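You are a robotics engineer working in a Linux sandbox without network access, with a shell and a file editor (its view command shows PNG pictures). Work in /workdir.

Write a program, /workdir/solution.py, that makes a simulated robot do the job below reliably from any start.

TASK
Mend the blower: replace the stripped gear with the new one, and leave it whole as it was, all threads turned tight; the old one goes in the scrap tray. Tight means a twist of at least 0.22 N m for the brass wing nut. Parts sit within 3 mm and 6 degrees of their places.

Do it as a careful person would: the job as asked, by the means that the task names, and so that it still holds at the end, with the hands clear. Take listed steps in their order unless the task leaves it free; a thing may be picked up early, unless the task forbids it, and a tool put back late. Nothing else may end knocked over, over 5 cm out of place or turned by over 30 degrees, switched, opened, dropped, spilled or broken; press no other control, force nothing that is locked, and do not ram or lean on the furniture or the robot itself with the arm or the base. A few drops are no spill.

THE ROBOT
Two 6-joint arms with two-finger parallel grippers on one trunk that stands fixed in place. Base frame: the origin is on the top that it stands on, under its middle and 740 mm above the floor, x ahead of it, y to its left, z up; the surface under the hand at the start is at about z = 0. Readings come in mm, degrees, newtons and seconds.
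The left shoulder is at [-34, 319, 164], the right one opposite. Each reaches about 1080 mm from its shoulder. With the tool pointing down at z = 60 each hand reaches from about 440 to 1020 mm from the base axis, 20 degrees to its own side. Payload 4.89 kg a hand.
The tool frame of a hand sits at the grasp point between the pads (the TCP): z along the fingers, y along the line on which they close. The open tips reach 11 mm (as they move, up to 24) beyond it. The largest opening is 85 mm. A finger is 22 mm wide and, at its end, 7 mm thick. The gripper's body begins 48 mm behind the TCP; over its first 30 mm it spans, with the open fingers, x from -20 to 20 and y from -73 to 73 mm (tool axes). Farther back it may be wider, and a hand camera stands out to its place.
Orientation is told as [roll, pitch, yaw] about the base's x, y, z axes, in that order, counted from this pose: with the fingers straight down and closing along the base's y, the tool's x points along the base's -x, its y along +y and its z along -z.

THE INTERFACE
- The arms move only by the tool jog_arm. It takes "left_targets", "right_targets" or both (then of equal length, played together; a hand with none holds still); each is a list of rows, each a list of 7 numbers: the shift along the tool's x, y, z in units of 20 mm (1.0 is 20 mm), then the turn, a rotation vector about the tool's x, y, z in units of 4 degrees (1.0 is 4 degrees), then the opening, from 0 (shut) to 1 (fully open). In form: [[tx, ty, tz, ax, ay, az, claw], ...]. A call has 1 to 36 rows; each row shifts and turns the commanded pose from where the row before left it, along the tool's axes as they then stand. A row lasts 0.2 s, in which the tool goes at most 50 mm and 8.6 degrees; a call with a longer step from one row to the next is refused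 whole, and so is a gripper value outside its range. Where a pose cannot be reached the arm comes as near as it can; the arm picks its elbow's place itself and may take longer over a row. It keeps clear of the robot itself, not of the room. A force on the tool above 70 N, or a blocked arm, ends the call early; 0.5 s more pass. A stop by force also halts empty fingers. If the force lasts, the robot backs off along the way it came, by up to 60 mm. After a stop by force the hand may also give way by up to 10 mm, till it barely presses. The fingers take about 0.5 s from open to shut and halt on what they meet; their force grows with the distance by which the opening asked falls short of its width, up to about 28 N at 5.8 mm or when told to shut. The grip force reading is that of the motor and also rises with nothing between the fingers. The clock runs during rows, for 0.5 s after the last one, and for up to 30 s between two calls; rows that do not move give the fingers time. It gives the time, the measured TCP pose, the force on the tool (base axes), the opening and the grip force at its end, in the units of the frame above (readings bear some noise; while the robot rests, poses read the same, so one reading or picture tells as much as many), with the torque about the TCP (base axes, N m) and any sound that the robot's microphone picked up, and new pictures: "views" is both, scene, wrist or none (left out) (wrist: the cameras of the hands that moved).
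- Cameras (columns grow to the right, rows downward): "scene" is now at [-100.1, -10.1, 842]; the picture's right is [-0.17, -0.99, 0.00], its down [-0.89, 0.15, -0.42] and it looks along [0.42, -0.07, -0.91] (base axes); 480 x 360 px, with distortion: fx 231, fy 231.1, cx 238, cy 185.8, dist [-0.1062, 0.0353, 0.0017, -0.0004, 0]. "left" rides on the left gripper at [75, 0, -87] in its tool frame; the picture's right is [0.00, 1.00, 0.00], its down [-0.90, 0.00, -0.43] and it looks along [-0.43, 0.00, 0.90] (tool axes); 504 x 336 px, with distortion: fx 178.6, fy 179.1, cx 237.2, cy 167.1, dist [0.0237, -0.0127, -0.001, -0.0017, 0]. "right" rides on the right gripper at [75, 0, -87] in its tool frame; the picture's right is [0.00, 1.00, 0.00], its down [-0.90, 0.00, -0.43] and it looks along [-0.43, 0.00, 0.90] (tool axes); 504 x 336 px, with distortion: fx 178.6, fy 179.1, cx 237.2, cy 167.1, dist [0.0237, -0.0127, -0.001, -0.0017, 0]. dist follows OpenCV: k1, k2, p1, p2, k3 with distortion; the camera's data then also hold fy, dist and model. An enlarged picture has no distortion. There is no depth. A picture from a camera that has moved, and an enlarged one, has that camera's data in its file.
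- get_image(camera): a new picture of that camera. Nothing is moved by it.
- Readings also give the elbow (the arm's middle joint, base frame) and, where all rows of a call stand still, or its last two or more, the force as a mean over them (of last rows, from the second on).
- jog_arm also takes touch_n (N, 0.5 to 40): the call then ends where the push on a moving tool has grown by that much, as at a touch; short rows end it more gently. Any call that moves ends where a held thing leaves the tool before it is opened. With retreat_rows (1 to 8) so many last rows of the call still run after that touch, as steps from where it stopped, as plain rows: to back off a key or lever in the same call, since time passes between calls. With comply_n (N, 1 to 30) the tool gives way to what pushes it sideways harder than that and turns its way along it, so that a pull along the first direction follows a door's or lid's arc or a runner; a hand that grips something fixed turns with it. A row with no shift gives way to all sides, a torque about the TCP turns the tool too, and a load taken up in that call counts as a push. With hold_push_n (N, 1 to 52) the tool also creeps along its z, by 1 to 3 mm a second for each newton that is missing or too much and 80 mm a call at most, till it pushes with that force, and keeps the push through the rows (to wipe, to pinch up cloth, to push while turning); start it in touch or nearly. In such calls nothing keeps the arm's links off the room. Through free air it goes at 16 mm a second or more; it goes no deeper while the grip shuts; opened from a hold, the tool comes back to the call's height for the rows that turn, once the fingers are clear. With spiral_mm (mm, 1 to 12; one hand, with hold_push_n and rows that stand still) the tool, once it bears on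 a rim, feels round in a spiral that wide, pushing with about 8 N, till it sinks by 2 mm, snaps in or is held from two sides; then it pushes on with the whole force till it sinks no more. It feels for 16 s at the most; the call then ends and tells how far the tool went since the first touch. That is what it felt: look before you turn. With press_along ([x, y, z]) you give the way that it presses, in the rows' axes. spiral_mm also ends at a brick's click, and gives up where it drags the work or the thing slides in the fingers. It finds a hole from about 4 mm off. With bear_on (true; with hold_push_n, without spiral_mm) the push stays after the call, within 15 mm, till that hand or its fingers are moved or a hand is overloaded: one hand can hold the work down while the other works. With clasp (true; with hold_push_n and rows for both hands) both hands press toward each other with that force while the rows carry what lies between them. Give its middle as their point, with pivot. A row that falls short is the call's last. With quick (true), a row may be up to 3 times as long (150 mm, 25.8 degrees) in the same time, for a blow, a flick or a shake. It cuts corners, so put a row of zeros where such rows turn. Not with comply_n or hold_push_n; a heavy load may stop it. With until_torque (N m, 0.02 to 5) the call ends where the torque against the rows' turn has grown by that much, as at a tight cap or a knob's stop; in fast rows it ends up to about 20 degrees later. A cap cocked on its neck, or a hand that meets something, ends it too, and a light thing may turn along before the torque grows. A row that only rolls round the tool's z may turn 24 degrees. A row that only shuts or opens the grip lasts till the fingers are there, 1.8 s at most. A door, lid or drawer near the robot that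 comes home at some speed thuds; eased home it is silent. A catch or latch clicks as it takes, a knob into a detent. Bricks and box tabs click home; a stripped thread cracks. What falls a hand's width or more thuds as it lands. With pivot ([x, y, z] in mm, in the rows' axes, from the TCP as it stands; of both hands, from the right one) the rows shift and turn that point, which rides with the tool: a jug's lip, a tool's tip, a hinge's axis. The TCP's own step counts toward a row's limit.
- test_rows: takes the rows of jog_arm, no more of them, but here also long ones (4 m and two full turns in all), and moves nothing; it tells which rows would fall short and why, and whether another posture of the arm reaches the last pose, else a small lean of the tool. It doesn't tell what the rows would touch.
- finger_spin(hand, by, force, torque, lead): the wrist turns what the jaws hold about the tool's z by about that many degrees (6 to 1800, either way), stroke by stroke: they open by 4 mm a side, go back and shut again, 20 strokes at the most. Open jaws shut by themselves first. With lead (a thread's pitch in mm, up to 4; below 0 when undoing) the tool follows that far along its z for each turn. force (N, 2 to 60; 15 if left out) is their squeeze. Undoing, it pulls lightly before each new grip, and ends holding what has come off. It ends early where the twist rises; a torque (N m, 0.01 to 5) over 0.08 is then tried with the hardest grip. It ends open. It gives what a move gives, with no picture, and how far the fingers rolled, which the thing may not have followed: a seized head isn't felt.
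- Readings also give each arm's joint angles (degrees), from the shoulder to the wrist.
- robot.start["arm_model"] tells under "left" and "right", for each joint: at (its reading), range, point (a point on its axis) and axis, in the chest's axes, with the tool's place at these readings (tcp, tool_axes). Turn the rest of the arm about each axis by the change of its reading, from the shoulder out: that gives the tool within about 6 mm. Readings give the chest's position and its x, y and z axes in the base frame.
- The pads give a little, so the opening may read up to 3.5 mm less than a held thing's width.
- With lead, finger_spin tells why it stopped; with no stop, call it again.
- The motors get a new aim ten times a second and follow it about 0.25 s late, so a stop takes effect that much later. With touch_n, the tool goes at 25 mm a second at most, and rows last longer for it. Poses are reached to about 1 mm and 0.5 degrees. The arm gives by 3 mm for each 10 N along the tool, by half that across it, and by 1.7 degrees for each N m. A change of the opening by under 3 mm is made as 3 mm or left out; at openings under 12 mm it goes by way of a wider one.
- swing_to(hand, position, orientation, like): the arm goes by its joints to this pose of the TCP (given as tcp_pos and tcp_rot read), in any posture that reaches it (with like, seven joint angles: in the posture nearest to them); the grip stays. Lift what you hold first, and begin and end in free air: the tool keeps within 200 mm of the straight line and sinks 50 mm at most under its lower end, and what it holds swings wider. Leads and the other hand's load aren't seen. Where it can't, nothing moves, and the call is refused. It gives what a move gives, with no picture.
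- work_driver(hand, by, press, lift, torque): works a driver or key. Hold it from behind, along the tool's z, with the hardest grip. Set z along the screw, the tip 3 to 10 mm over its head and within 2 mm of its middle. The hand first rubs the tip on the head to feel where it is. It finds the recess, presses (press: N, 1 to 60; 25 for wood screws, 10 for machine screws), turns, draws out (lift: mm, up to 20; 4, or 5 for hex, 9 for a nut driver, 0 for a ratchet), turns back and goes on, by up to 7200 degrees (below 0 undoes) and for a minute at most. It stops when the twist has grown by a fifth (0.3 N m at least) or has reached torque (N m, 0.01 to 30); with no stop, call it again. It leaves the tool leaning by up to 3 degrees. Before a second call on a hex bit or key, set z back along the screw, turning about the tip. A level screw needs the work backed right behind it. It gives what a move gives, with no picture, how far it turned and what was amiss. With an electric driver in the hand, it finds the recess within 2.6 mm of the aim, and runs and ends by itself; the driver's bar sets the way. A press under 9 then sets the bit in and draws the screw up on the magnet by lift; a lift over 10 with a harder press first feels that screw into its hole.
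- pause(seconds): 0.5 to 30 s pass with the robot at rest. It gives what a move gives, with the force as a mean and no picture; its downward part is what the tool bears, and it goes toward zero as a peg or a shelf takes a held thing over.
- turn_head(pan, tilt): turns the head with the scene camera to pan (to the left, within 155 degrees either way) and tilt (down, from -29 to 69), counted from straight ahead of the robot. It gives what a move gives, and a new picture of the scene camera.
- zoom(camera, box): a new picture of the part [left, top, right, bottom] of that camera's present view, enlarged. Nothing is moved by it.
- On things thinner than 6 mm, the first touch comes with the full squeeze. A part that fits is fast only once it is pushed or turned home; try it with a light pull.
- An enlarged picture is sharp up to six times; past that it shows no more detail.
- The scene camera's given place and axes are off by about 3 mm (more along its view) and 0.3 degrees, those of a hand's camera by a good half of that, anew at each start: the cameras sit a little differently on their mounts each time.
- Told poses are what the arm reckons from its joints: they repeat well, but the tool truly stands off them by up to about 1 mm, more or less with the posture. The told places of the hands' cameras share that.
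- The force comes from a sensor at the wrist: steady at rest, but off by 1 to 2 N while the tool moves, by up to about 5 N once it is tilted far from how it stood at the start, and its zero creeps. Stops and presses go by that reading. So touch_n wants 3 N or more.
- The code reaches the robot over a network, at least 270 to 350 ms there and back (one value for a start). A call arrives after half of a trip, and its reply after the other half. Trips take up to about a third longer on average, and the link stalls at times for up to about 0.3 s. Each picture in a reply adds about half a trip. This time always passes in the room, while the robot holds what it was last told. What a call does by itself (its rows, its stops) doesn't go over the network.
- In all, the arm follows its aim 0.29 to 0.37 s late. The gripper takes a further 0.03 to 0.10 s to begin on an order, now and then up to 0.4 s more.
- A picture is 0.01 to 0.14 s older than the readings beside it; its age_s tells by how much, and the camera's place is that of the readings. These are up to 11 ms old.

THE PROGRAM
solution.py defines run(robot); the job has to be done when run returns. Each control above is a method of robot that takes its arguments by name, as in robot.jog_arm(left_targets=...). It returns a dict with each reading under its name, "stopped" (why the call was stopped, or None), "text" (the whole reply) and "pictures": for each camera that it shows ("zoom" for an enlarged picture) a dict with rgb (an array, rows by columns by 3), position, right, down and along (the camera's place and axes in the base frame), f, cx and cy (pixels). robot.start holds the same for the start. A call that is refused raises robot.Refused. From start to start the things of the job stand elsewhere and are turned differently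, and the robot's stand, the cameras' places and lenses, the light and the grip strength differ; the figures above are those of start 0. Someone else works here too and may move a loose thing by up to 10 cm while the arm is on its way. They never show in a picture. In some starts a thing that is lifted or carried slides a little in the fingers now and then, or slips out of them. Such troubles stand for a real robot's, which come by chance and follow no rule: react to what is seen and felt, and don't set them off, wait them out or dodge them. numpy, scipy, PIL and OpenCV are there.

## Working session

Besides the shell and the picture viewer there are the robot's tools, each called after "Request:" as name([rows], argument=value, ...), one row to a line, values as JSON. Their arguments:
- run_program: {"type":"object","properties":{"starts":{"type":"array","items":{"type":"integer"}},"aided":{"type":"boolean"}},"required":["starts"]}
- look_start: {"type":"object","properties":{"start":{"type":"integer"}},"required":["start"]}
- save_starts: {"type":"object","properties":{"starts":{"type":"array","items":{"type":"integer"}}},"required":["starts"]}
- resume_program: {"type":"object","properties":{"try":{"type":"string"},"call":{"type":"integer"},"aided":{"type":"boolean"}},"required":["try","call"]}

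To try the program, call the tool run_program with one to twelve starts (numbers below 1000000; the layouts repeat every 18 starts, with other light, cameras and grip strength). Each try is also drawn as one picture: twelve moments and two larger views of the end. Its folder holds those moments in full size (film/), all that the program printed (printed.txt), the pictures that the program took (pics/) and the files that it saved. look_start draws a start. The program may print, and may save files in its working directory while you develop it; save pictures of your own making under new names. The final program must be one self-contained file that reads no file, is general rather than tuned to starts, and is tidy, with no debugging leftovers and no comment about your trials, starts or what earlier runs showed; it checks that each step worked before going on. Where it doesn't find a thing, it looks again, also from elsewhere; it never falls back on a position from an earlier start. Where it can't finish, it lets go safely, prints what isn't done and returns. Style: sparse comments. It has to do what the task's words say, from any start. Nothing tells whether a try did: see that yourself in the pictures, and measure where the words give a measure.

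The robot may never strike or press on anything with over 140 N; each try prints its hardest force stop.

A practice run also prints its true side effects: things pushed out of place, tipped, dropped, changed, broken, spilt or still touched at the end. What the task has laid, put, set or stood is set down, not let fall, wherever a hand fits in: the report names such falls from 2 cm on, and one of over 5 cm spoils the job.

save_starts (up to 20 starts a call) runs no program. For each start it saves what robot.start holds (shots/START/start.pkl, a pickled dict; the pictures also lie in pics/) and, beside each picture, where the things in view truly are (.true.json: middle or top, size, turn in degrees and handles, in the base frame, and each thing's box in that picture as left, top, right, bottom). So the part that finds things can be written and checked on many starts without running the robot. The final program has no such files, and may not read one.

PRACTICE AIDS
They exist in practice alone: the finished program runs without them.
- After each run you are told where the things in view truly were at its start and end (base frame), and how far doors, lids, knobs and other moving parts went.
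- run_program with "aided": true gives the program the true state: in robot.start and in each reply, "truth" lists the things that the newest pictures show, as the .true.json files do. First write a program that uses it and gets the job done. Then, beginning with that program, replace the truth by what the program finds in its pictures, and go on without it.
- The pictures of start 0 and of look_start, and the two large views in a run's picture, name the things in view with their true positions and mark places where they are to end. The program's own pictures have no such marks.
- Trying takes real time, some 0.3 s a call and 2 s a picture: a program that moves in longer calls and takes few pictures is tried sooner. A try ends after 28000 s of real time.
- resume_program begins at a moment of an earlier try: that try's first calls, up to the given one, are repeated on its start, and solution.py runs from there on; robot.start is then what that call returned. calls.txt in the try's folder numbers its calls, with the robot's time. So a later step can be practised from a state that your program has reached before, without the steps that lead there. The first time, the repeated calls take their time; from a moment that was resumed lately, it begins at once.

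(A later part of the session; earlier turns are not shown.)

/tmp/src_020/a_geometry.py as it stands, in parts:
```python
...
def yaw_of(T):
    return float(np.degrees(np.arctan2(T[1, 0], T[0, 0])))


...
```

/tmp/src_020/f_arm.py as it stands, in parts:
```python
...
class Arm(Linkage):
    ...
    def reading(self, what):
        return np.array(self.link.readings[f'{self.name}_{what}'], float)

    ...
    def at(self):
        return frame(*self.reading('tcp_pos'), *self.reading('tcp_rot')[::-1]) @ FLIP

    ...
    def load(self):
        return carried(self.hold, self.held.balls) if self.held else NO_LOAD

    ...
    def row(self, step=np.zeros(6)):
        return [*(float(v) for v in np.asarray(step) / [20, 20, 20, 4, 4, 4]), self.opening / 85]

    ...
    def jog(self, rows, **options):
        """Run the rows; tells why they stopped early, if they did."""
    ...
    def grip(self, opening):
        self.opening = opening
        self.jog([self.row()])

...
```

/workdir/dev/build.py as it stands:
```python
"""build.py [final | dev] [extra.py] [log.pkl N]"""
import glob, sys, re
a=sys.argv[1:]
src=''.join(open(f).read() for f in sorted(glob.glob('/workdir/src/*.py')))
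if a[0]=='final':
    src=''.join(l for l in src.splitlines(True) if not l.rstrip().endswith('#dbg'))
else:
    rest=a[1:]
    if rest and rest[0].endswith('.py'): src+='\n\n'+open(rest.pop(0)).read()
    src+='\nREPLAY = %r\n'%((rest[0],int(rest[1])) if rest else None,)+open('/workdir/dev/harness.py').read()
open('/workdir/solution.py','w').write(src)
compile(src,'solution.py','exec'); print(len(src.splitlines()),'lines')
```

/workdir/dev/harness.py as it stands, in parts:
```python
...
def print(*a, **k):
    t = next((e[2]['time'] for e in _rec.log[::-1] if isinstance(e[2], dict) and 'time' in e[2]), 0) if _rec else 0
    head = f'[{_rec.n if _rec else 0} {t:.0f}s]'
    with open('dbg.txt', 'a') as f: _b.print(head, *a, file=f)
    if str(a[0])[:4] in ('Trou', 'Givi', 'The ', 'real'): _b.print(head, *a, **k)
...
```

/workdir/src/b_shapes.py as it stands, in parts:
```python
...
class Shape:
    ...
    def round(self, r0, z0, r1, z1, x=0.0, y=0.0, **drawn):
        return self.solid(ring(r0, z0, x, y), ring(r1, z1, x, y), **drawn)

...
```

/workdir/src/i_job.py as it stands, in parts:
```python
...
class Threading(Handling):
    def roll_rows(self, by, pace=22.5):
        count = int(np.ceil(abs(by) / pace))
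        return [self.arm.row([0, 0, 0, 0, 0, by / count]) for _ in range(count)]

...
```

```bash
cd /workdir; for d in runs/023_*; do echo "$(basename $d) $(grep -a 'twists' $d/dbg.txt | tail -1 | sed 's/.*twists//' | tr -s ' ' | cut -c1-200)"; done; sed -n '/choose new gear/,/choose cover/p' runs/023_start235/dbg.txt | grep -av " go " | cut -c1-200 | head -60; grep -a -B8 -A25 "wing nut is not where" runs/023_start235/dbg.txt | cut -c1-200
```

```text
023_start234  [0. 0. 0.02 0. 0.02 0. 0.01 0. 0.02 0.04 0.03 0.04 0.11 0.12 0.12 0.13 0.15 0.15 0.18 0.2 0.19 0.24 0.26 0.29 0.31 0.33] -0.02 20.7
023_start235  [ 0. 0. 0. -0.01 -0.01 -0.02 -0.01 0. -0.01 0. -0.01 -0.01 0.01 0.08 0.11 0.13 0.13 -0.01 0. 0.04 0.11 0.14 -0.01 0. 0.03 0.01 -0.02 -0.01 -0.02 -0.01 0.05 0. 0.01
023_start236  [ 0. 0. 0. -0.01 -0.01 -0.01 0. 0.01 0.01 0. 0.02 0.08 0. -0.01 0.01 0.06 0.13 0. 0.04 0.11 0.16 0.02 0.04 0.12 -0.03 -0.01 -0.02 0.01 0. 0.03 0.05 0.1 0.08
023_start237  [ 0. 0. -0.01 0. -0.02 -0.01 0. 0.01 -0.01 0.01 0.07 0.1 0.13 0.11 0.2 0.21 0.24 0.27 0.25 0.27 0.3 0.3 ] 0.01 20.1
023_start238  [ 0. 0. 0. -0.01 0. -0.02 0. -0.02 -0.02 0.03 0.07 0.1 0.08 0.09 0.1 0.12 0. -0.01 0. 0. 0.07 0.14 0.21 0.23 0.07 0.18 0.26 -0.01 0.02 0. 0. -0.01 0.01
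023_start239  [ 0. 0. -0.01 0. 0.02 0.01 0.02 0.02 0.01 0.02 0.01 0.09 0.13 0.18 0.02 0.02 0. 0.02 0.01 0.01 0. 0.08 0.16 0.03 0.66] 0.02 21.2
023_start240  [ 0. 0. 0.01 -0.01 0. -0.01 0.01 0. -0.01 0. 0. 0.02 0.07 0.1 0. 0. 0. 0.02 0.03 0.03 0.11 0.04 0.09 0.04 0. 0. 0.02 0.02 0.04 0. 0.04 0.12 0.19
023_start241  [ 0. 0. -0.01 -0.01 -0.01 -0.01 0. -0.01 -0.01 0.01 0.02 0.01 0.09 0.11 0.12 0.13 0.12 0.15 0.15 0.15 0.14 0.17 0.21 0.26 0.26 0.29 0.32 0.34] 0.0 20.7
023_start242  [ 0. 0. 0. 0. 0. 0. -0.01 0. -0.01 0. 0.02 0.08 0.13 0.12 0.21 0.25 0.25 0.27 0.29 0.3 0.33] -0.01 20.0
023_start243  [ 0. 0. -0.01 -0.01 -0.01 -0.01 0. 0. 0. 0. 0.02 0.07 0.14 0.16 0.23 0.27 0.28 0.3 0.33] 0.01 19.7
023_start244  [ 0. 0. -0.01 -0.01 -0.01 0. 0. 0.01 0.05 0.1 0.13 0.13 0.13 0.21 0.23 0.24 0.28 0.26 0.28 0.31 0.3 ] -0.02 20.4
023_start245  [ 0. 0. -0.02 -0.01 -0.01 -0.02 -0.02 -0.01 -0.01 -0.02 0.01 0.08 0.11 0.12 0.14 0.12 0.26 0.27 0.26 0.28 0.29 0.29 0.31 0.33] 0.01 19.9
[138 320s] choose new gear blower ('left', 300, 0, 0)
[141 328s]   sight new gear [-4.63 -0.43  0.39 -0.04 -0.02  0.04] 0.53
[144 334s]   sight new gear [ 0.13  0.21  0.38 -0.02  0.01 -0.04] 0.53
[147 340s]   gripped new gear 22.4 [-0.2  0.4  0. ] [0.02 0.   0.01] [-0.31  0.19  0.45 -0.02 -0.45  0.04]
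[149 342s]   held new gear [ 0.56  0.56 -1.11  0.01 -0.16 -1.78] 0.59 0 0 0 22.4
[152 348s]   held new gear [ 0.4   0.03 -0.68  0.09  0.03  0.02] 0.53 0 0 0 22.4
[153 348s]   sight blower [-0.12 -0.35  0.1  -0.02  0.03  0.03] 0.46
[156 360s]   lowered new gear 8.08 [ 0.2 -0.3 -2.1] [0.06 0.01 0.03] [ 0.52  0.11 -8.07  0.15  0.34 -0.22]
[157 362s]   push 0 {} [-0.8  1.9  6. ] None
[158 363s]   lowered new gear 7.98 [-0.4  0.2 -0.6] [ 0.03 -0.03  0.02] [ 0.38  0.11 -7.97  0.15  0.34 -0.22]
[159 368s]   push 0 {'spiral_mm': 3} [ 0.4 -1.2 -2.2] stopped in row 3 (left hand): it sank and bears again, or is held from two sides; the commanded pose is now the measured one
[160 369s]   lowered new gear 7.58 [-0.3  0.8  1.4] [-0.01  0.06  0.  ] [ 0.83  0.8  -7.57  0.35 -0.57 -0.22]
[161 374s]   push 20 {} [-0.5 -0.1  6.7] None
[162 376s]   lowered new gear 6.28 [ 0.  -1.  -1.7] [ 0.   -0.01  0.  ] [ 0.54  0.67 -6.27  0.45 -0.37 -0.12]
[163 380s]   push 0 {'spiral_mm': 3} [ 1.9 -1.2 -2.6] stopped in row 3 (left hand): it sank and bears again, or is held from two sides; the commanded pose is now the measured one
[164 382s]   lowered new gear 6.08 [ 0.4 -0.3 -1.9] [0.04 0.05 0.02] [ 0.96  0.51 -6.07  0.25 -1.17 -0.22]
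[165 387s]   push 20 {} [0.2 0.4 4.4] None
[166 388s]   lowered new gear 5.18 [ 1.2 -0.3 -1.9] [-0.01  0.02  0.02] [ 0.38  0.39 -5.17  0.05 -1.06 -0.32]
[170 403s]   laid new gear 6.6
[182 424s]     ranks 0.57/0/0.0 0.04/90/0.0 0.06/132/0.0 0.09/180/0.0 0.49/0/0.0 0.49/0/0.0 0.49/0/0.0 0.51/0/0.0 0.49/0/0.0 0.49/0/0.0 0.51/0/0.0 0.49/0/0.0
[182 424s] inspect new gear [ 398. -281.    0.] 2 -> [ 398. -280.   14.] tilt 0 0.57
[182 424s] file new gear seated False stands True free True [185. -65. -53.   0.  -0.  38.]
[182 424s] choose new gear blower ('left', 340, 0, 0)
[185 442s]   sight new gear [ 0.28  0.08  0.33 -0.02 -0.03 -0.03] 0.58
[187 447s]   sight new gear [ 0.06  0.01  0.44 -0.01 -0.01  0.06] 0.51
[192 456s]   gripped new gear 22.0 [-0.2 -0.6 -0.3] [ 0.   -0.01  0.  ] [-0.36 -0.18 -0.04  0.08 -0.05  0.09]
[194 458s]   held new gear [ 0.81  0.55 -0.66 -0.05 -0.47 -3.18] 0.58 0 0 0 22.0
[196 461s] Trouble: the new gear has slipped out.
[207 484s]     ranks 0.51/0/0.0 0.05/90/0.0 0.07/132/0.0 0.13/180/0.0 0.47/0/0.1 0.47/0/0.1 0.47/0/0.1 0.47/0/0.1 0.47/0/0.1 0.47/0/0.1 0.47/0/0.1 0.47/0/0.1
[207 484s] inspect new gear [ 380. -235.    0.] 40 -> [ 382. -238.   13.] tilt 0 0.51
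[207 484s] file new gear seated False stands True free True [143. -47. -54.   0.  -0.  55.]
[207 484s] choose new gear blower ('left', 100, 0, 25)
[210 503s]   sight new gear [-0.33  0.26  0.23  0.02  0.    0.06] 0.58
[214 511s]   sight new gear [-0.27 -0.12  0.44  0.03 -0.01 -0.02] 0.53
[216 516s]   gripped new gear 22.4 [ 0.2 -1.   1.3] [ 0.09 -0.03  0.01] [ 0.58  0.11 -0.34 -0.22 -0.15  0.02]
[218 518s]   held new gear [ 0.21  0.49 -0.64 -0.07 -0.53 -7.02] 0.55 0 0 0 22.4
[221 526s]   held new gear [ 0.19  0.09 -0.41  0.18  0.26  0.04] 0.54 0 0 0 22.4
[222 526s]   sight blower [-0.36 -0.12 -0.05  0.02  0.01  0.14] 0.46
[224 538s]   lowered new gear 1.58 [-1.   1.5  2.6] [0.08 0.03 0.  ] [-0.05  0.49 -1.58  0.16  0.09 -0.11]
[227 541s]   sight blower [ 0.52 -0.27 -0.02 -0.05 -0.05 -0.16] 0.43
[228 541s]   on blower new gear [ -0.02   0.15   1.06   0.17  -0.13 -99.59] 0.42
[228 541s] choose cover blower ('left', 0, 0, 0)
[257 603s]   push 20 {} [1.4 0.2 4.7] None
[258 605s]   lowered cover 0.62 [ 0.3 -0.6 -2.1] [ 0.11  0.08 -0.01] [-0.78  0.64 -0.65  0.13  1.29 -0.08]
[261 609s]   sight blower [ 0.15  0.15  0.43 -0.04 -0.01  0.12] 0.72
[262 609s]   on blower cover [ 0.03 -0.01  0.58  0.02  0.07 -0.03] 0.73
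[262 609s] choose wing nut blower ('left', 270, 0, 6)
[263 609s]   go left [ 300. -300.  112.] [ 61. 747. 190.   0.  -0.   2.] 4 199
[265 614s]   sight wing nut [ 0.15 -0.24  0.06  0.   -0.    0.04] 0.71
[268 620s]   sight wing nut [ 0.38  0.93 -0.01 -0.    0.    0.64] 0.0
[268 620s] Trouble: the wing nut is not where it was.
[271 626s]   go left [ 300. -301.  290.] [ 61. 747. 368.  -0.   0.  -0.] 2 290
[274 629s] find wing nut left [ 326. -231.] 29 -> [ 328. -231.] 21 0.62
[274 629s] choose wing nut blower None
[274 629s] choose wing nut None None
[274 629s] pinch wing nut left [0. 0.] 18 13 hope 0 grip 23 cost 24
[275 629s]   go left [ 322. -236.  112.] [ 57. 693. 190.  -0.   0. -83.] 2 290
[280 646s]   pinched wing nut 18.4 17.2 [ 0.7 -0.5  0.9] [-0.54  0.42 -0.22  0.2   0.2   0.1 ]
[282 650s]   go left [ 387. -303.  112.] [ 56. 782. 190.  -0.   0.  26.] 4 130
[284 662s]   laid wing nut 0.1
[287 666s]   go left [ 380. -300.  290.] [ 56. 776. 368.  -0.   0.  -0.] 2 290
[291 669s]   go left [ 377. -295.  132.] [ 56. 770. 210.  -0.   0. -80.] 2 290
[294 676s]   go left [ 377. -295.  132.] [ 56. 770. 210.  -0.   0.  80.] 2 132
[296 682s]     ranks 0.66/0/0.0 0.10/105/0.0 0.11/180/0.0 0.56/0/0.0 0.57/0/0.0 0.56/0/0.0 0.57/0/0.0 0.56/0/0.0 0.56/0/0.0 0.56/0/0.0 0.57/0/0.0 0.57/0/0.0
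[296 682s] inspect wing nut [ 380. -300.    0.] 1 -> [ 381. -300.   11.] tilt 0 0.66
[296 682s] file wing nut seated False stands True free True [ 187.  -90. -110.    0.   -0.  177.]
[296 682s] choose wing nut blower ('left', 90, 0, 18)
[297 682s]   go left [ 381. -300.  112.] [ 56. 777. 190.  -0.   0. -82.] 2 132
[299 700s]   sight wing nut [-0.    0.58 -0.03  0.12  0.   -0.3 ] 0.7
[302 706s]   sight wing nut [-0.08 -0.04  0.1   0.1  -0.02  0.3 ] 0.68
[304 711s]   gripped wing nut 41.6 [ 0.2 -0.6  0.1] [0.07 0.   0.01] [ 0.08  0.38 -0.22  0.09  0.02  0.49]
[306 714s]   held wing nut [ 0.03  0.48 -0.33 -0.56 -0.78 -0.49] 0.72 0 0 0 41.6
[307 714s]   go left [ 316. -104.  223.] [ 50. 563. 301.   1.  -1.  94.] 4 223
[309 721s]   held wing nut [ 0.2  -0.23  1.07 -2.27  1.04  3.79] 0.57 0 0 -8 41.6
[310 721s]   sight blower [ 0.    0.39 -0.38 -0.05 -0.04 -0.07] 0.54
[315 733s]   lowered wing nut 1.03 [ 0.3 -0.6  0.5] [0.09 0.03 0.02] [-0.02  0.29 -1.05 -0.16 -0.47 -0.36]
```

View /workdir/runs/023_start235/film.png

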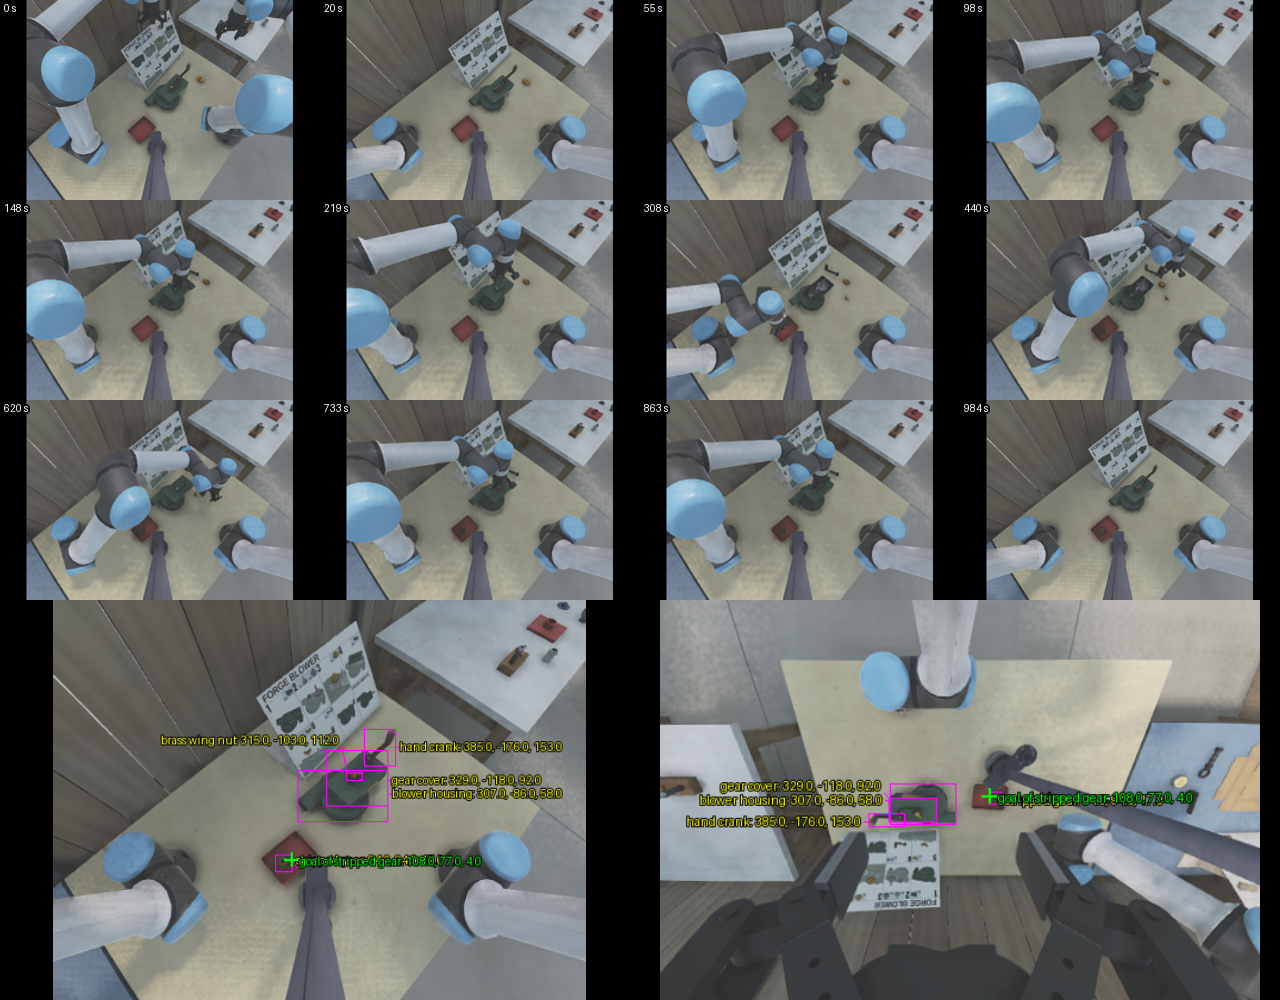

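```bash
cd /workdir; for s in 235 236 238 239 240; do echo "== $s: $(grep -ac '  twist ' runs/023_start$s/dbg.txt) steps"; grep -a "   twist " runs/023_start$s/dbg.txt | python -c "
import sys,re
print(' '.join(l.replace('[',' ').replace(']',' ').split()[10]+'/'+l.replace('[',' ').replace(']',' ').split()[11]+('!' if 'stopped' in l else '') for l in sys.stdin))"; grep -a "on blower wing nut" runs/023_start$s/dbg.txt | tail -1; done; for d in runs/020_* runs/019_* runs/016_* runs/018_*; do echo "$(basename $d) $(grep -a 'on blower wing nut' $d/dbg.txt | tail -1)"; done; python - <<'E'
import glob,pickle,collections
c=collections.Counter()
for f in sorted(glob.glob('/workdir/runs/023_*/log.pkl')):
    for n,k,r in pickle.load(open(f,'rb')):
        if isinstance(r,dict) and r.get('heard'): c[(f[-20:-8],str(r['heard'])[:80])]+=1
print(c)
E
```

```text
== 235: 35 steps
21.2/None 21.2/None 21.2/None 21.2/None 21.2/None 21.2/None 21.2/None 21.2/None 21.2/None 21.2/None 21.6/None 22.0/None 22.4/None 22.4/None 22.4/None 20.8/stopped! 20.8/None 21.6/None 22.0/None 22.4/None 21.6/None 21.6/None 22.0/None 21.6/None 21.2/None 21.2/None 21.2/None 21.2/None 22.0/None 20.4/None 20.8/None 21.6/None 22.0/None 24.4/None 22.0/stopped!
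[393 933s]   on blower wing nut [ -0.08   0.08  -7.93  -1.08  -1.06 -34.48] 0.68
== 236: 32 steps
21.2/None 21.2/None 21.2/None 21.2/None 21.2/None 21.2/None 21.2/None 21.2/None 21.6/None 22.3/None 20.9/None 20.9/None 21.2/None 21.6/None 22.3/None 20.9/stopped! 21.2/None 22.0/None 22.3/None 21.6/None 21.2/None 22.0/None 22.3/None 22.3/None 22.3/None 22.3/None 21.2/None 21.6/None 21.6/None 22.3/None 22.0/None 21.6/None
[281 664s]   on blower wing nut [ -0.8    0.88  -8.34   1.16   1.53 -37.66] 0.64
== 238: 40 steps
21.1/None 21.1/None 21.1/None 21.1/None 21.1/None 21.1/None 21.1/None 21.8/None 22.1/None 22.1/None 22.1/None 22.4/None 22.4/None 22.4/None 20.8/None 20.8/None 20.8/None 20.8/None 21.1/None 22.1/None 22.4/None 22.4/None 21.8/None 22.4/None 22.4/None 22.4/None 22.4/None 22.4/None 22.4/None 22.4/None 22.4/None 22.4/None 22.4/None 22.4/None 20.5/None 21.1/None 21.8/None 22.1/None 22.4/None 22.7/None
[319 786s]   on blower wing nut [  0.04  -0.24  -7.73   1.09   0.6  -42.72] 0.55
== 239: 23 steps
21.6/None 21.6/None 21.6/None 21.6/None 21.6/None 21.6/None 20.8/None 20.8/None 20.8/None 21.6/None 22.1/None 22.5/None 21.6/stopped! 21.6/None 21.6/None 21.6/None 20.8/None 20.8/None 21.2/None 21.6/None 22.5/None 21.6/None 21.2/None
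[282 675s]   on blower wing nut [  0.71  -0.01  -8.74  -0.82  -1.41 -31.73] 0.61
== 240: 33 steps
21.2/None 21.2/None 21.2/None 21.2/None 21.2/None 21.2/None 21.2/None 21.2/None 21.2/None 21.2/None 22.0/None 22.3/None 20.9/None 20.9/None 20.9/None 20.9/None 20.9/None 21.2/None 22.0/None 21.6/None 22.0/None 22.0/None 22.3/None 22.3/None 22.3/None 22.3/None 22.3/None 23.0/None 20.9/None 21.6/None 22.0/None 22.0/None 21.2/None
[303 709s]   on blower wing nut [ -0.01   0.03  -8.02   1.75   1.2  -37.23] 0.58
020_start216 [255 594s]   on blower wing nut [  0.76   0.21  -8.49  -0.76  -1.55 -24.87] 0.63
020_start217 [272 672s]   on blower wing nut [ -0.21  -0.04  -8.14  -0.79  -1.32 -32.02] 0.62
020_start219 [298 764s]   on blower wing nut [  0.56  -0.02  -8.56  -0.84  -1.61 -22.84] 0.59
020_start220 [260 659s]   on blower wing nut [ -0.25   0.48  -9.07   1.01   1.02 -39.9 ] 0.65
020_start222 [263 635s]   on blower wing nut [ -0.68   0.79  -8.79   0.91   1.18 -22.25] 0.62
020_start223 [285 658s]   on blower wing nut [  0.15  -0.03  -8.22  -1.06  -1.36 -23.19] 0.61
020_start226 [296 679s]   on blower wing nut [ -0.46  -0.01  -8.86   1.07   1.04 -31.16] 0.65
020_start227 [283 694s]   on blower wing nut [ -0.12   1.16  -9.46   1.01   0.66 -38.16] 0.65
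020_start228 [259 664s]   on blower wing nut [  0.18  -0.06  -8.55  -1.01  -1.62 -27.31] 0.63
020_start230 [309 787s]   on blower wing nut [  0.64  -0.11  -8.97  -0.7   -1.13 -25.23] 0.62
020_start232 [249 588s]   on blower wing nut [ -0.12   0.38  -7.71  -1.46  -1.26 -38.11] 0.59
020_start233 [259 608s]   on blower wing nut [ -0.25  -0.11  -7.94  -1.05  -1.59 -39.05] 0.63
019_start11 [301 715s]   on blower wing nut [ -0.48   0.66  -8.88   0.63   0.93 -24.44] 0.56
019_start2 [316 758s]   on blower wing nut [ -0.52   0.34  -8.98   1.08   0.8  -21.43] 0.64
019_start22 [348 911s]   on blower wing nut [ -1.07   0.55  -8.3    1.11   1.68 -25.  ] 0.64
019_start25 [588 1695s]   on blower wing nut [ -0.16   0.04  -8.53  -1.04  -1.37 -49.97] 0.65
019_start35 [416 1049s]   on blower wing nut [  0.19  -0.67  -8.02  -1.27  -1.37 -37.68] 0.55
019_start4 [341 858s]   on blower wing nut [ -0.86  -0.5   -8.21   1.12   1.68 -23.95] 0.64
019_start7 [362 903s]   on blower wing nut [ -0.38   0.32  -8.02  -1.26  -1.35 -34.64] 0.64
019_start9 [327 865s]   on blower wing nut [  0.     0.4   -7.74   1.15   0.3  -35.22] 0.61
016_start195 [257 592s]   on blower wing nut [  0.5   -0.47  -8.67  -0.83  -1.17 -29.93] 0.62
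016_start198 [257 614s]   on blower wing nut [  0.63  -0.06  -8.58  -0.65  -1.32 -23.64] 0.55
016_start199 [275 671s]   on blower wing nut [  0.17  -0.06  -8.55  -1.09  -1.43 -23.23] 0.53
016_start200 [263 620s]   on blower wing nut [ -0.01   0.2   -8.41   1.35   1.17 -29.42] 0.65
016_start202 [44 77s]   on blower wing nut [-0.02  0.5  -8.17  1.3  -0.18 -0.13] 0.69
016_start203 [261 583s]   on blower wing nut [  0.22   0.06  -8.63  -0.9   -1.55 -24.52] 0.59
016_start204 [268 612s]   on blower wing nut [ -0.58   0.11  -8.21   1.34   1.33 -31.98] 0.6
016_start205 [45 84s]   on blower wing nut [ 0.05  0.32 -7.88  1.46 -0.09  0.07] 0.65
016_start208 [272 645s]   on blower wing nut [ -0.71   0.6   -8.69   0.92   1.11 -22.44] 0.58
016_start211 [292 675s]   on blower wing nut [ -0.86  -0.02  -8.26   1.54   1.71 -38.41] 0.63
016_start214 [283 681s]   on blower wing nut [  0.15  -0.64  -8.87  -0.91  -1.16 -26.24] 0.64
016_start215 [45 81s]   on blower wing nut [-0.    0.36 -7.7   1.26 -0.23 -0.14] 0.72
018_start14 [291 671s]   on blower wing nut [  0.1   -0.21  -8.88  -1.06  -1.06 -36.39] 0.58
018_start16 [288 717s]   on blower wing nut [  0.18  -0.63  -8.56  -1.06  -1.13 -29.24] 0.6
018_start4 [45 82s]   on blower wing nut [-0.35 -0.35 -6.49  1.72  0.49  0.15] 0.63
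018_start7 [43 78s]   on blower wing nut [-0.05 -0.05 -7.13  1.44 -0.42 -0.23] 0.62
Counter({('023_start235', 'thud'): 1})
```

```bash
cd /workdir; python - <<'E'
import glob,pickle,re,numpy as np
for d in sorted(glob.glob('runs/023_*')+glob.glob('runs/020_*')):
    L=open(d+'/dbg.txt',errors='ignore').read().splitlines()
    ks=[int(l[1:].split()[0]) for l in L if '   twist ' in l]
    log=pickle.load(open(d+'/log.pkl','rb'))
    s=[x for x in log[ks[0]][1] if x.endswith('targets')][0].split('_')[0]
    R=[log[k][2] for k in ks]
    gf=[r[s+'_gripper_force'] for r in R]
    last=log[ks[0]-2][2]
    print(d[5:], s, 'z',R[0][s+'_tcp_pos'][2],'before',last[s+'_tcp_pos'][2],'gripF',last[s+'_gripper_force'],last[s+'_finger_gap'], 'n',len(ks))
    print('   gap ',' '.join(f"{r[s+'_finger_gap']:.1f}" for r in R[-16:]))
    print('   Mz  ',' '.join(f"{r[s+'_moment'][2]:4.2f}".replace('-0.','-.') for r in R[-16:]))
    print('   grip',' '.join(f"{g:4.1f}" for g in gf[-16:]))
E
```

```text
020_start216 left z 129.8 before 130.1 gripF 41.9 42.2 n 11
   gap  20.7 20.7 20.7 20.7 22.1 22.1 22.4 21.1 21.1 21.1 21.1
   Mz   -.02 -.03 -.03 -.02 0.06 0.10 0.17 -.03 0.26 0.31 0.35
   grip  0.0  0.1  0.0  0.2  2.7  3.4  4.2  0.0 10.6 10.0 10.0
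020_start217 left z 130.3 before 130.4 gripF 25.8 41.6 n 13
   gap  21.6 21.6 21.6 20.9 20.9 20.9 22.4 20.9 22.4 22.4 21.6 22.9 22.9
   Mz   0.01 -.03 -.01 0.01 0.02 0.02 0.18 0.03 0.23 0.50 0.07 0.55 0.63
   grip  0.1  0.1  0.2  0.0  0.0  0.0  2.7  0.1  3.2 17.2  1.1 16.6 15.9
020_start219 left z 128.6 before 129.1 gripF 40.1 42.0 n 11
   gap  21.6 21.6 21.6 21.6 21.6 18.9 19.5 19.5 19.5 19.9 19.9
   Mz   0.00 -.01 -.01 0.01 0.05 0.12 0.25 0.26 0.29 0.33 0.36
   grip  0.0  0.0  0.1  0.4  0.7  5.1  6.4  6.7  7.9  8.6  8.8
020_start220 left z 128.6 before 128.7 gripF 31.7 41.6 n 14
   gap  21.1 21.1 21.1 20.5 20.5 21.6 21.1 22.0 22.4 22.4 20.9 22.4 22.9 23.1
   Mz   0.02 0.01 0.02 0.02 0.04 0.15 0.02 0.05 0.03 0.01 0.05 0.21 0.57 0.83
   grip  0.1  0.0  0.1  0.1  0.0  3.3  0.1  0.8  0.0  0.1  0.0  3.5 17.4 18.0
020_start222 left z 129.1 before 129.3 gripF 44.4 41.6 n 9
   gap  21.3 21.3 21.3 21.9 22.4 20.0 20.0 20.5 20.5
   Mz   0.01 0.00 0.03 0.12 0.17 0.15 0.27 0.30 0.35
   grip  0.0  0.0  0.7  2.3  3.2  5.4  6.5  7.0  7.6
020_start223 left z 128.1 before 128.2 gripF 38.5 42.0 n 9
   gap  20.9 20.9 20.9 21.1 22.4 19.2 20.0 20.0 20.4
   Mz   -.02 -.02 -.02 0.01 0.09 0.14 0.27 0.29 0.32
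   grip  0.1  0.1  0.0  0.4  4.1  5.9  7.3  7.8  9.2
020_start226 right z 128.7 before 128.9 gripF 29.4 41.6 n 12
   gap  21.3 21.3 21.3 22.0 21.3 21.7 21.3 20.3 20.3 22.4 22.4 22.4
   Mz   -.01 0.00 0.01 0.04 0.00 0.02 0.00 -.01 0.01 0.15 0.45 0.57
   grip  0.0  0.1  0.1  1.6  0.1  1.3  0.0  0.1  0.0  3.5 17.0 16.2
020_start227 left z 128.0 before 128.2 gripF 30.8 41.6 n 14
   gap  21.1 21.1 21.1 20.5 20.8 22.4 20.8 22.1 22.8 22.8 22.4 21.4 22.8 22.8
   Mz   0.01 0.01 0.01 0.00 0.02 0.15 0.02 0.06 0.01 0.02 0.47 0.07 0.48 0.70
   grip  0.1  0.1  0.6  0.0  0.9  5.1  0.0  1.1  0.0  0.0 16.6  1.6 16.9 16.3
020_start228 left z 130.1 before 130.2 gripF 38.2 42.0 n 12
   gap  20.7 20.7 20.7 21.3 22.1 22.4 19.9 19.9 20.4 20.4 20.4 20.7
   Mz   -.02 -.01 -.01 0.02 0.09 0.14 0.22 0.28 0.33 0.30 0.38 0.44
   grip  0.0  0.0  0.1  0.6  2.4  4.3  8.7  9.0  8.7  9.0  9.2  9.9
020_start230 left z 128.1 before 128.4 gripF 37.6 41.6 n 9
   gap  21.1 21.1 21.6 20.8 20.8 21.1 20.8 20.8 20.8
   Mz   0.00 0.01 0.05 -.01 0.03 0.07 0.28 0.36 0.43
   grip  0.0  0.3  0.8  0.1  0.4  1.5 10.8 10.6 11.1
020_start232 left z 129.7 before 129.7 gripF 23.6 41.6 n 14
   gap  21.7 21.7 20.7 21.3 22.0 20.7 22.0 21.7 22.4 22.8 22.0 23.2 22.8 23.2
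   Mz   0.00 0.01 0.02 0.05 0.14 0.03 0.05 0.04 0.50 0.13 0.73 0.10 0.69 0.72
   grip  0.2  0.4  0.8  1.1  2.4  0.9  1.5  1.4 16.0  4.7 22.9  3.1 16.3 16.5
020_start233 left z 130.7 before 130.7 gripF 32.1 41.6 n 14
   gap  21.1 21.1 21.6 20.9 21.1 22.0 22.0 21.6 22.4 22.4 23.7 22.4 22.4 22.8
   Mz   0.01 0.01 0.04 0.03 0.05 0.02 0.04 0.10 0.01 0.04 0.01 0.17 0.57 0.76
   grip  0.0  0.0  1.1  0.6  0.8  0.6  0.9  2.4  0.0  0.5  0.1  4.2 17.0 17.4
023_start234 left z 128.9 before 129.2 gripF 41.1 42.0 n 24
   gap  21.3 21.3 22.1 22.1 22.1 22.1 22.4 22.4 22.4 22.4 22.4 20.7 20.7 20.7 20.7 20.7
   Mz   0.01 0.02 0.09 0.10 0.10 0.11 0.13 0.13 0.16 0.18 0.17 0.22 0.24 0.27 0.29 0.31
   grip  0.5  0.8  2.3  2.9  3.1  3.0  3.4  3.7  3.9  4.3  4.2  8.4  7.9  9.2  8.3  8.6
023_start235 left z 129.8 before 129.9 gripF 31.4 42.0 n 35
   gap  22.4 21.6 21.6 22.0 21.6 21.2 21.2 21.2 21.2 22.0 20.4 20.8 21.6 22.0 24.4 22.0
   Mz   0.16 0.01 0.02 0.05 0.03 0.00 0.01 0.00 0.01 0.07 0.02 0.03 0.13 0.21 0.01 0.47
   grip  3.8  0.2  0.1  1.5  0.4  0.1  0.1  0.1  0.4  1.6  0.0  1.2  3.1  4.0  0.2 15.8
023_start236 right z 129.7 before 130.2 gripF 30.9 42.1 n 32
   gap  21.2 22.0 22.3 21.6 21.2 22.0 22.3 22.3 22.3 22.3 21.2 21.6 21.6 22.3 22.0 21.6
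   Mz   0.03 0.10 0.15 0.01 0.03 0.11 -.04 -.02 -.03 0.00 -.01 0.02 0.04 0.09 0.07 0.83
   grip  1.3  2.4  3.7  0.1  1.1  2.7  0.0  0.0  0.1  0.1  0.0  1.8  1.0  2.9  1.9 29.0
023_start237 left z 129.4 before 129.6 gripF 39.8 41.7 n 20
   gap  21.3 21.3 21.3 21.3 21.9 22.5 22.5 18.9 19.2 19.2 19.5 19.5 19.5 19.5 20.1 20.1
   Mz   0.01 0.02 0.00 0.02 0.08 0.11 0.14 0.12 0.21 0.22 0.25 0.28 0.26 0.28 0.31 0.31
   grip  0.0  0.0  0.0  0.3  2.1  2.9  3.0  4.8  5.3  6.0  7.0  6.9  8.0  7.6  8.3  8.3
023_start238 left z 128.4 before 128.5 gripF 38.8 41.6 n 40
   gap  22.4 22.4 22.4 22.4 22.4 22.4 22.4 22.4 22.4 22.4 20.5 21.1 21.8 22.1 22.4 22.7
   Mz   0.26 -.01 0.02 0.00 0.00 -.01 0.01 -.01 -.01 -.02 -.02 0.08 0.14 0.20 0.29 0.52
   grip  5.1  0.0  0.1  0.0  0.1  0.0  0.1  0.2  0.1  0.1  0.1  2.0  2.9  3.7  6.1 18.1
023_start239 left z 127.9 before 128.2 gripF 25.2 41.6 n 23
   gap  20.8 20.8 21.6 22.1 22.5 21.6 21.6 21.6 21.6 20.8 20.8 21.2 21.6 22.5 21.6 21.2
   Mz   0.04 0.03 0.11 0.15 0.20 0.04 0.04 0.02 0.04 0.03 0.03 0.02 0.10 0.18 0.05 0.68
   grip  0.0  0.0  0.9  2.1  3.0  0.2  0.0  0.0  0.7  0.1  0.2  0.0  1.7  2.8  1.3 23.6
023_start240 left z 129.2 before 129.4 gripF 30.6 42.1 n 33
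   gap  21.2 22.0 21.6 22.0 22.0 22.3 22.3 22.3 22.3 22.3 23.0 20.9 21.6 22.0 22.0 21.2
   Mz   0.04 0.12 0.05 0.10 0.05 0.01 0.01 0.03 0.03 0.05 0.01 0.05 0.13 0.20 0.08 0.81
   grip  1.3  2.3  1.6  2.7  1.8  0.1  0.1  0.1  0.5  0.0  0.1  0.7  2.2  3.6  1.9 27.0
023_start241 left z 129.6 before 129.5 gripF 42.5 42.1 n 26
   gap  21.6 22.1 22.1 22.1 22.1 22.3 22.3 22.3 22.3 22.3 20.5 20.5 20.5 20.5 20.7 20.7
   Mz   0.09 0.11 0.12 0.13 0.12 0.15 0.15 0.15 0.14 0.17 0.21 0.26 0.26 0.29 0.32 0.34
   grip  3.3  2.7  3.6  3.4  4.1  4.3  4.2  3.7  4.7  4.8  7.9  7.0  7.7  7.9  7.7  8.9
023_start242 right z 128.7 before 128.8 gripF 35.8 42.1 n 19
   gap  21.3 21.3 21.3 21.3 21.3 21.3 21.9 22.4 19.2 19.2 19.7 19.7 19.7 19.7 20.0 20.0
   Mz   -.01 -.02 -.01 -.02 -.01 0.01 0.07 0.12 0.11 0.20 0.24 0.24 0.26 0.28 0.29 0.32
   grip  0.0  0.0  0.1  0.0  0.1  0.1  1.7  2.5  6.3  5.5  6.2  6.6  6.7  6.9  7.6  7.5
023_start243 left z 130.1 before 130.1 gripF 40.7 42.1 n 17
   gap  21.3 21.3 21.3 21.3 21.3 21.3 21.3 21.3 21.6 22.4 19.2 19.7 19.7 19.7 19.7 19.7
   Mz   0.00 0.00 0.00 0.01 0.01 0.01 0.01 0.03 0.08 0.15 0.17 0.24 0.28 0.29 0.31 0.34
   grip  0.1  0.1  0.1  0.0  0.1  0.0  0.0  0.9  1.2  3.1  7.2  6.8  7.3  7.8  8.3  7.9
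023_start244 right z 129.8 before 130.0 gripF 43.0 41.6 n 19
   gap  21.2 21.2 21.2 22.1 22.5 22.5 22.5 19.5 19.9 19.9 19.9 20.4 20.4 20.4 20.4 20.4
   Mz   -.02 -.02 -.01 0.03 0.08 0.11 0.11 0.11 0.19 0.21 0.22 0.26 0.24 0.26 0.29 0.28
   grip  0.0  0.1  0.5  1.4  2.7  2.8  3.5  5.4  6.2  6.3  6.4  7.1  7.2  7.2  6.8  7.9
023_start245 left z 130.7 before 130.8 gripF 39.4 42.0 n 22
   gap  21.3 21.3 21.7 22.0 22.4 22.4 22.4 19.2 19.2 19.6 19.6 19.6 19.6 19.6 19.9 19.9
   Mz   0.00 -.01 0.02 0.09 0.12 0.13 0.15 0.13 0.27 0.28 0.27 0.29 0.30 0.30 0.32 0.34
   grip  0.1  0.2  0.9  2.5  2.5  3.0  3.1  6.8  6.1  6.9  7.3  6.5  7.7  7.5  8.4  8.2
```

```bash
cd /workdir; cat > dev/x_tight.py <<'E'
def _truth(self, tag):
    r = self.link('get_image', camera=self.arm.name)
    for t in r.get('truth', []):
        if 'nut' in t['name']:
            print('     truth', tag, t['name'], t.get('centre'), t.get('yaw'), t.get('tilt'))
def _tighten(self):
    arm = self.arm
    _truth(self, 'before')
    arm.opening = self.nut.opening
    arm.jog([arm.row(), *self.roll_rows(-85), arm.row()])
    arm.grip(0)
    _truth(self, 'shut')
    for k in range(50):
        arm.jog(self.roll_rows(2.0) + [arm.row()] * 3)
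        print('   twist', round(yaw_of(arm.at), 1), arm.at[2, 3], arm.reading('ft_force'), arm.reading('moment'), arm.gap, arm.reading('gripper_force'), self.link.readings['stopped'], self.link.readings.get('heard'))
        if k % 3 == 2: _truth(self, '')
        if self.link.readings.get('heard') or arm.gap > 32: break
    raise SystemError('end of test')
Threading.tighten = _tighten
E
python dev/build.py dev dev/x_tight.py /tmp/l220.pkl 241
```

```text
2147 lines
```

Request:
resume_program(try="020_start220", call=241, aided=true)

```text
start 220: the program ran to its end; ended at 760 s after 70 calls; force stops 0; side effects: blower nut is still touched; picture: runs/024_start220/film.png
truly, at the start (base frame, mm): blower housing middle [328.0, 147.0, 58.0], turned -144.0 degrees; new gear middle [214.0, -368.0, 13.0], turned -89.0 degrees; crank wheel middle [263.0, 108.0, 97.0], turned -144.0 degrees; gear cover middle [293.0, 130.0, 92.0], turned -144.0 degrees; hand crank middle [228.0, 83.0, 153.0], turned -144.0 degrees; brass wing nut middle [310.0, 142.0, 113.0], turned -144.0 degrees; scrap tray top [327.0, 420.0, 4.0], turned -90.0 degrees; leaflet middle [645.0, -163.0, 133.0], turned -94.0 degrees; scrap tray middle [327.0, 420.0, 12.0], turned -90.0 degrees
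truly, at the end (base frame, mm): blower housing middle [328.0, 147.0, 58.0], turned -145.0 degrees; crank wheel middle [262.0, 109.0, 97.0], turned -146.0 degrees; gear cover middle [293.0, 131.0, 92.0], turned -145.0 degrees; hand crank middle [420.0, -59.0, 28.0], turned -149.0 degrees; brass wing nut middle [309.0, 142.0, 112.0], turned -33.0 degrees; stripped gear middle [328.0, 420.0, 17.0], turned -110.0 degrees; scrap tray top [327.0, 420.0, 4.0], turned -90.0 degrees; scrap tray middle [327.0, 420.0, 12.0], turned -90.0 degrees
[311 760s] Trouble BUG Traceback (most recent call last):
  File "solution.py", line 2133, in run
    try: _real_run(_rec)
         ~~~~~~~~~^^^^^^
  File "solution.py", line 2064, in run
    job.attempt(*steps[0][1:])
    ~~~~~~~~~~~^^^^^^^^^^^^^^^
  File "solution.py", line 2032, in attempt
    return step(part)
  File "solution.py", line 1986, in screw_on
    self.tighten()
    ~~~~~~~~~~~~^^
  File "solution.py", line 2092, in _tighten
    raise SystemError('end of test')
SystemError: end of test

[311 760s] real 299 cpu 40
```

```bash
cd /workdir; sed -n '/truth before/,$p' runs/024_start220/dbg.txt | cut -c1-210 | head -80
```

```text
[242 622s]      truth before brass wing nut [309.0, 142.0, 112.0] 27.0 0
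[245 657s]      truth shut brass wing nut [309.0, 142.0, 112.0] 27.0 0
[246 659s]    twist -160.0 129.6 [-1.  -1.3  3.5] [ 0.16 -0.08  0.06] 17.6 31.8 None None
[247 661s]    twist -162.0 129.9 [-1.  -1.4  4.2] [ 0.19 -0.09  0.03] 17.2 31.8 None None
[248 663s]    twist -164.2 130.1 [-0.9 -0.9  4.1] [ 0.12 -0.06 -0.03] 17.2 31.7 None None
[249 663s]      truth  brass wing nut [309.0, 142.0, 112.0] 27.0 0
[250 666s]    twist -166.0 130.3 [-0.9 -1.6  3.3] [ 0.22 -0.07 -0.02] 16.7 32.2 None None
[251 668s]    twist -168.2 130.5 [-1.7 -1.2  6.7] [ 0.25 -0.11 -0.03] 16.7 32.2 None None
[252 669s]    twist -170.0 130.6 [-1.3 -1.1  5.9] [ 0.21 -0.06 -0.03] 16.5 32.1 None None
[253 669s]      truth  brass wing nut [309.0, 142.0, 112.0] 27.0 0
[254 672s]    twist -172.2 130.8 [-1.4 -1.   6.1] [ 0.19 -0.1  -0.02] 16.5 31.3 None None
[255 674s]    twist -173.9 131.0 [-1.8 -0.8  6.1] [ 0.15 -0.16  0.04] 16.1 31.6 None None
[256 676s]    twist -175.9 131.1 [-1.4 -1.2  6. ] [ 0.18 -0.08  0.1 ] 16.1 32.1 None None
[257 676s]      truth  brass wing nut [309.0, 142.0, 112.0] 27.0 0
[258 678s]    twist -177.8 131.1 [-2.1 -1.2  6. ] [ 0.19 -0.12  0.12] 16.1 32.2 None None
[259 680s]    twist -179.7 131.1 [-1.3 -1.   5.8] [ 0.15 -0.05  0.16] 16.1 31.6 None None
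[260 682s]    twist 178.4 131.1 [-1.7 -1.   5.9] [ 0.17 -0.1   0.2 ] 16.1 32.5 None None
[261 682s]      truth  brass wing nut [309.0, 142.0, 112.0] 22.0 0
[262 684s]    twist 176.3 131.2 [-1.6 -0.8  6.4] [ 0.16 -0.06  0.19] 16.1 31.9 None None
[263 686s]    twist 174.5 131.2 [-1.6 -0.8  5.7] [ 0.17 -0.1   0.21] 16.1 31.9 None None
[264 688s]    twist 172.5 131.2 [-2.3 -1.1  6.5] [ 0.18 -0.01  0.24] 16.1 31.5 None None
[265 688s]      truth  brass wing nut [309.0, 142.0, 112.0] 17.0 0
[266 690s]    twist 170.2 131.2 [-1.3 -1.   6.1] [0.2  0.01 0.31] 16.1 31.8 None None
[267 692s]    twist 168.6 131.2 [-2.  -0.8  6.3] [0.08 0.05 0.32] 16.1 31.7 None None
[268 694s]    twist 166.5 131.2 [-2.6 -1.4  5.8] [ 0.24 -0.24  0.23] 16.1 32.0 None None
[269 694s]      truth  brass wing nut [309.0, 142.0, 112.0] 12.0 0
[270 696s]    twist 164.5 131.2 [-2.1 -1.3  6. ] [ 0.25 -0.21  0.27] 16.1 32.2 None None
[271 698s]    twist 162.6 131.3 [-2.7 -1.8  6.1] [ 0.27 -0.21  0.27] 16.1 32.3 None None
[272 700s]    twist 160.7 131.3 [-1.3 -1.2  5.8] [0.07 0.04 0.53] 16.1 31.7 None None
[273 700s]      truth  brass wing nut [309.0, 142.0, 112.0] 7.0 0
[274 703s]    twist 158.9 131.3 [-1.5 -1.4  5.1] [ 0.23 -0.24  0.46] 16.5 31.5 None None
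[275 704s]    twist 157.1 131.3 [-1.2 -1.7  4.5] [ 0.2  -0.2   0.55] 16.5 32.0 None None
[276 706s]    twist 154.9 131.3 [-1.7 -1.4  6. ] [0.12 0.14 0.6 ] 16.5 31.1 None None
[277 706s]      truth  brass wing nut [309.0, 142.0, 112.0] 2.0 0
[278 709s]    twist 153.3 131.3 [-0.9 -2.3  3.5] [ 0.22 -0.26  0.67] 16.5 32.1 None None
[279 711s]    twist 151.3 131.3 [-4.4 -0.8  9.3] [ 0.23 -0.07  0.63] 16.7 31.9 None None
[280 713s]    twist 149.5 131.3 [-3.2 -1.3  7.8] [0.14 0.08 0.73] 16.7 31.7 None None
[281 713s]      truth  brass wing nut [309.0, 142.0, 112.0] -3.0 0
[282 715s]    twist 147.6 131.2 [-2.8 -1.   5.7] [ 0.1  -0.41  0.78] 16.7 31.8 None None
[283 717s]    twist 145.3 131.2 [-0.4 -1.6  5.4] [0.11 0.3  0.81] 16.7 31.9 None None
[284 719s]    twist 143.8 131.1 [ 0.3 -2.   3.3] [0.07 0.14 0.95] 17.2 32.4 None None
[285 719s]      truth  brass wing nut [309.0, 142.0, 112.0] -8.0 0
[286 721s]    twist 141.6 131.1 [-4.5 -0.8  8.4] [ 0.19 -0.34  0.9 ] 17.2 31.9 None None
[287 723s]    twist 139.6 131.0 [ 0.7 -3.   3. ] [0.2  0.09 0.98] 17.6 31.3 None None
[288 725s]    twist 137.8 130.9 [-1.2 -2.3  4.2] [ 0.14 -0.36  1.03] 17.6 31.9 None None
[289 725s]      truth  brass wing nut [309.0, 142.0, 112.0] -13.0 0
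[290 727s]    twist 135.9 130.8 [-3.6 -1.2  8.6] [ 0.19 -0.24  1.03] 18.0 32.3 None None
[291 729s]    twist 134.0 130.8 [-3.3 -1.6  7. ] [ 0.17 -0.3   1.12] 18.5 32.1 None None
[292 731s]    twist 132.3 130.8 [-1.5 -2.3  4.2] [ 0.14 -0.4   1.13] 19.1 31.9 None None
[293 731s]      truth  brass wing nut [309.0, 142.0, 112.0] -16.0 0
[294 734s]    twist 130.0 130.7 [-0.1 -1.5  7.1] [0.25 0.1  1.15] 19.6 31.7 None None
[295 735s]    twist 128.2 130.6 [-3.7 -1.1  8.8] [ 0.18 -0.04  1.2 ] 20.5 32.3 None None
[296 737s]    twist 126.1 130.5 [ 2.3 -2.9  3.3] [0.23 0.03 1.25] 20.9 31.4 None None
[297 737s]      truth  brass wing nut [309.0, 142.0, 112.0] -19.0 0
[298 740s]    twist 124.2 130.3 [-3.5 -1.5  5.6] [ 0.12 -0.24  1.33] 21.1 31.4 None None
[299 741s]    twist 122.2 130.3 [-2.3 -1.7  4.8] [ 0.08 -0.25  1.32] 21.6 31.6 None None
[300 743s]    twist 120.2 130.2 [-0.7 -1.3  6.1] [ 0.2  -0.12  1.34] 22.4 31.7 None None
[301 743s]      truth  brass wing nut [309.0, 142.0, 112.0] -22.0 0
[302 746s]    twist 118.5 130.1 [-0.2 -3.   1.3] [ 0.1  -0.31  1.45] 22.4 31.8 None None
[303 748s]    twist 116.4 130.0 [-1.1 -3.   1.4] [ 0.1  -0.4   1.44] 22.9 31.7 None None
[304 750s]    twist 114.6 129.9 [ 0.9 -3.8  1.2] [0.3  0.2  1.44] 23.5 31.6 None None
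[305 750s]      truth  brass wing nut [309.0, 142.0, 112.0] -26.0 0
[306 752s]    twist 112.5 129.7 [-2.7 -2.   6. ] [0.32 0.13 1.5 ] 24.0 31.9 None None
[307 754s]    twist 110.8 129.6 [-3.3 -2.2  7.1] [0.34 0.12 1.5 ] 24.4 31.4 None None
[308 756s]    twist 108.7 129.4 [-0.8 -2.8  4.5] [0.39 0.36 1.53] 25.3 32.5 None None
[309 756s]      truth  brass wing nut [309.0, 142.0, 112.0] -30.0 0
[310 758s]    twist 106.6 129.3 [-1.6 -2.3 -1. ] [ 0.03 -0.48  1.54] 25.5 31.5 None None
[311 760s]    twist 104.4 129.3 [-1.2 -2.6 -1.5] [ 0.09 -0.42  1.52] 26.0 31.9 None None
[311 760s] Trouble BUG Traceback (most recent call last):
  File "solution.py", line 2133, in run
    try: _real_run(_rec)
         ~~~~~~~~~^^^^^^
  File "solution.py", line 2064, in run
    job.attempt(*steps[0][1:])
    ~~~~~~~~~~~^^^^^^^^^^^^^^^
  File "solution.py", line 2032, in attempt
    return step(part)
  File "solution.py", line 1986, in screw_on
    self.tighten()
    ~~~~~~~~~~~~^^
```

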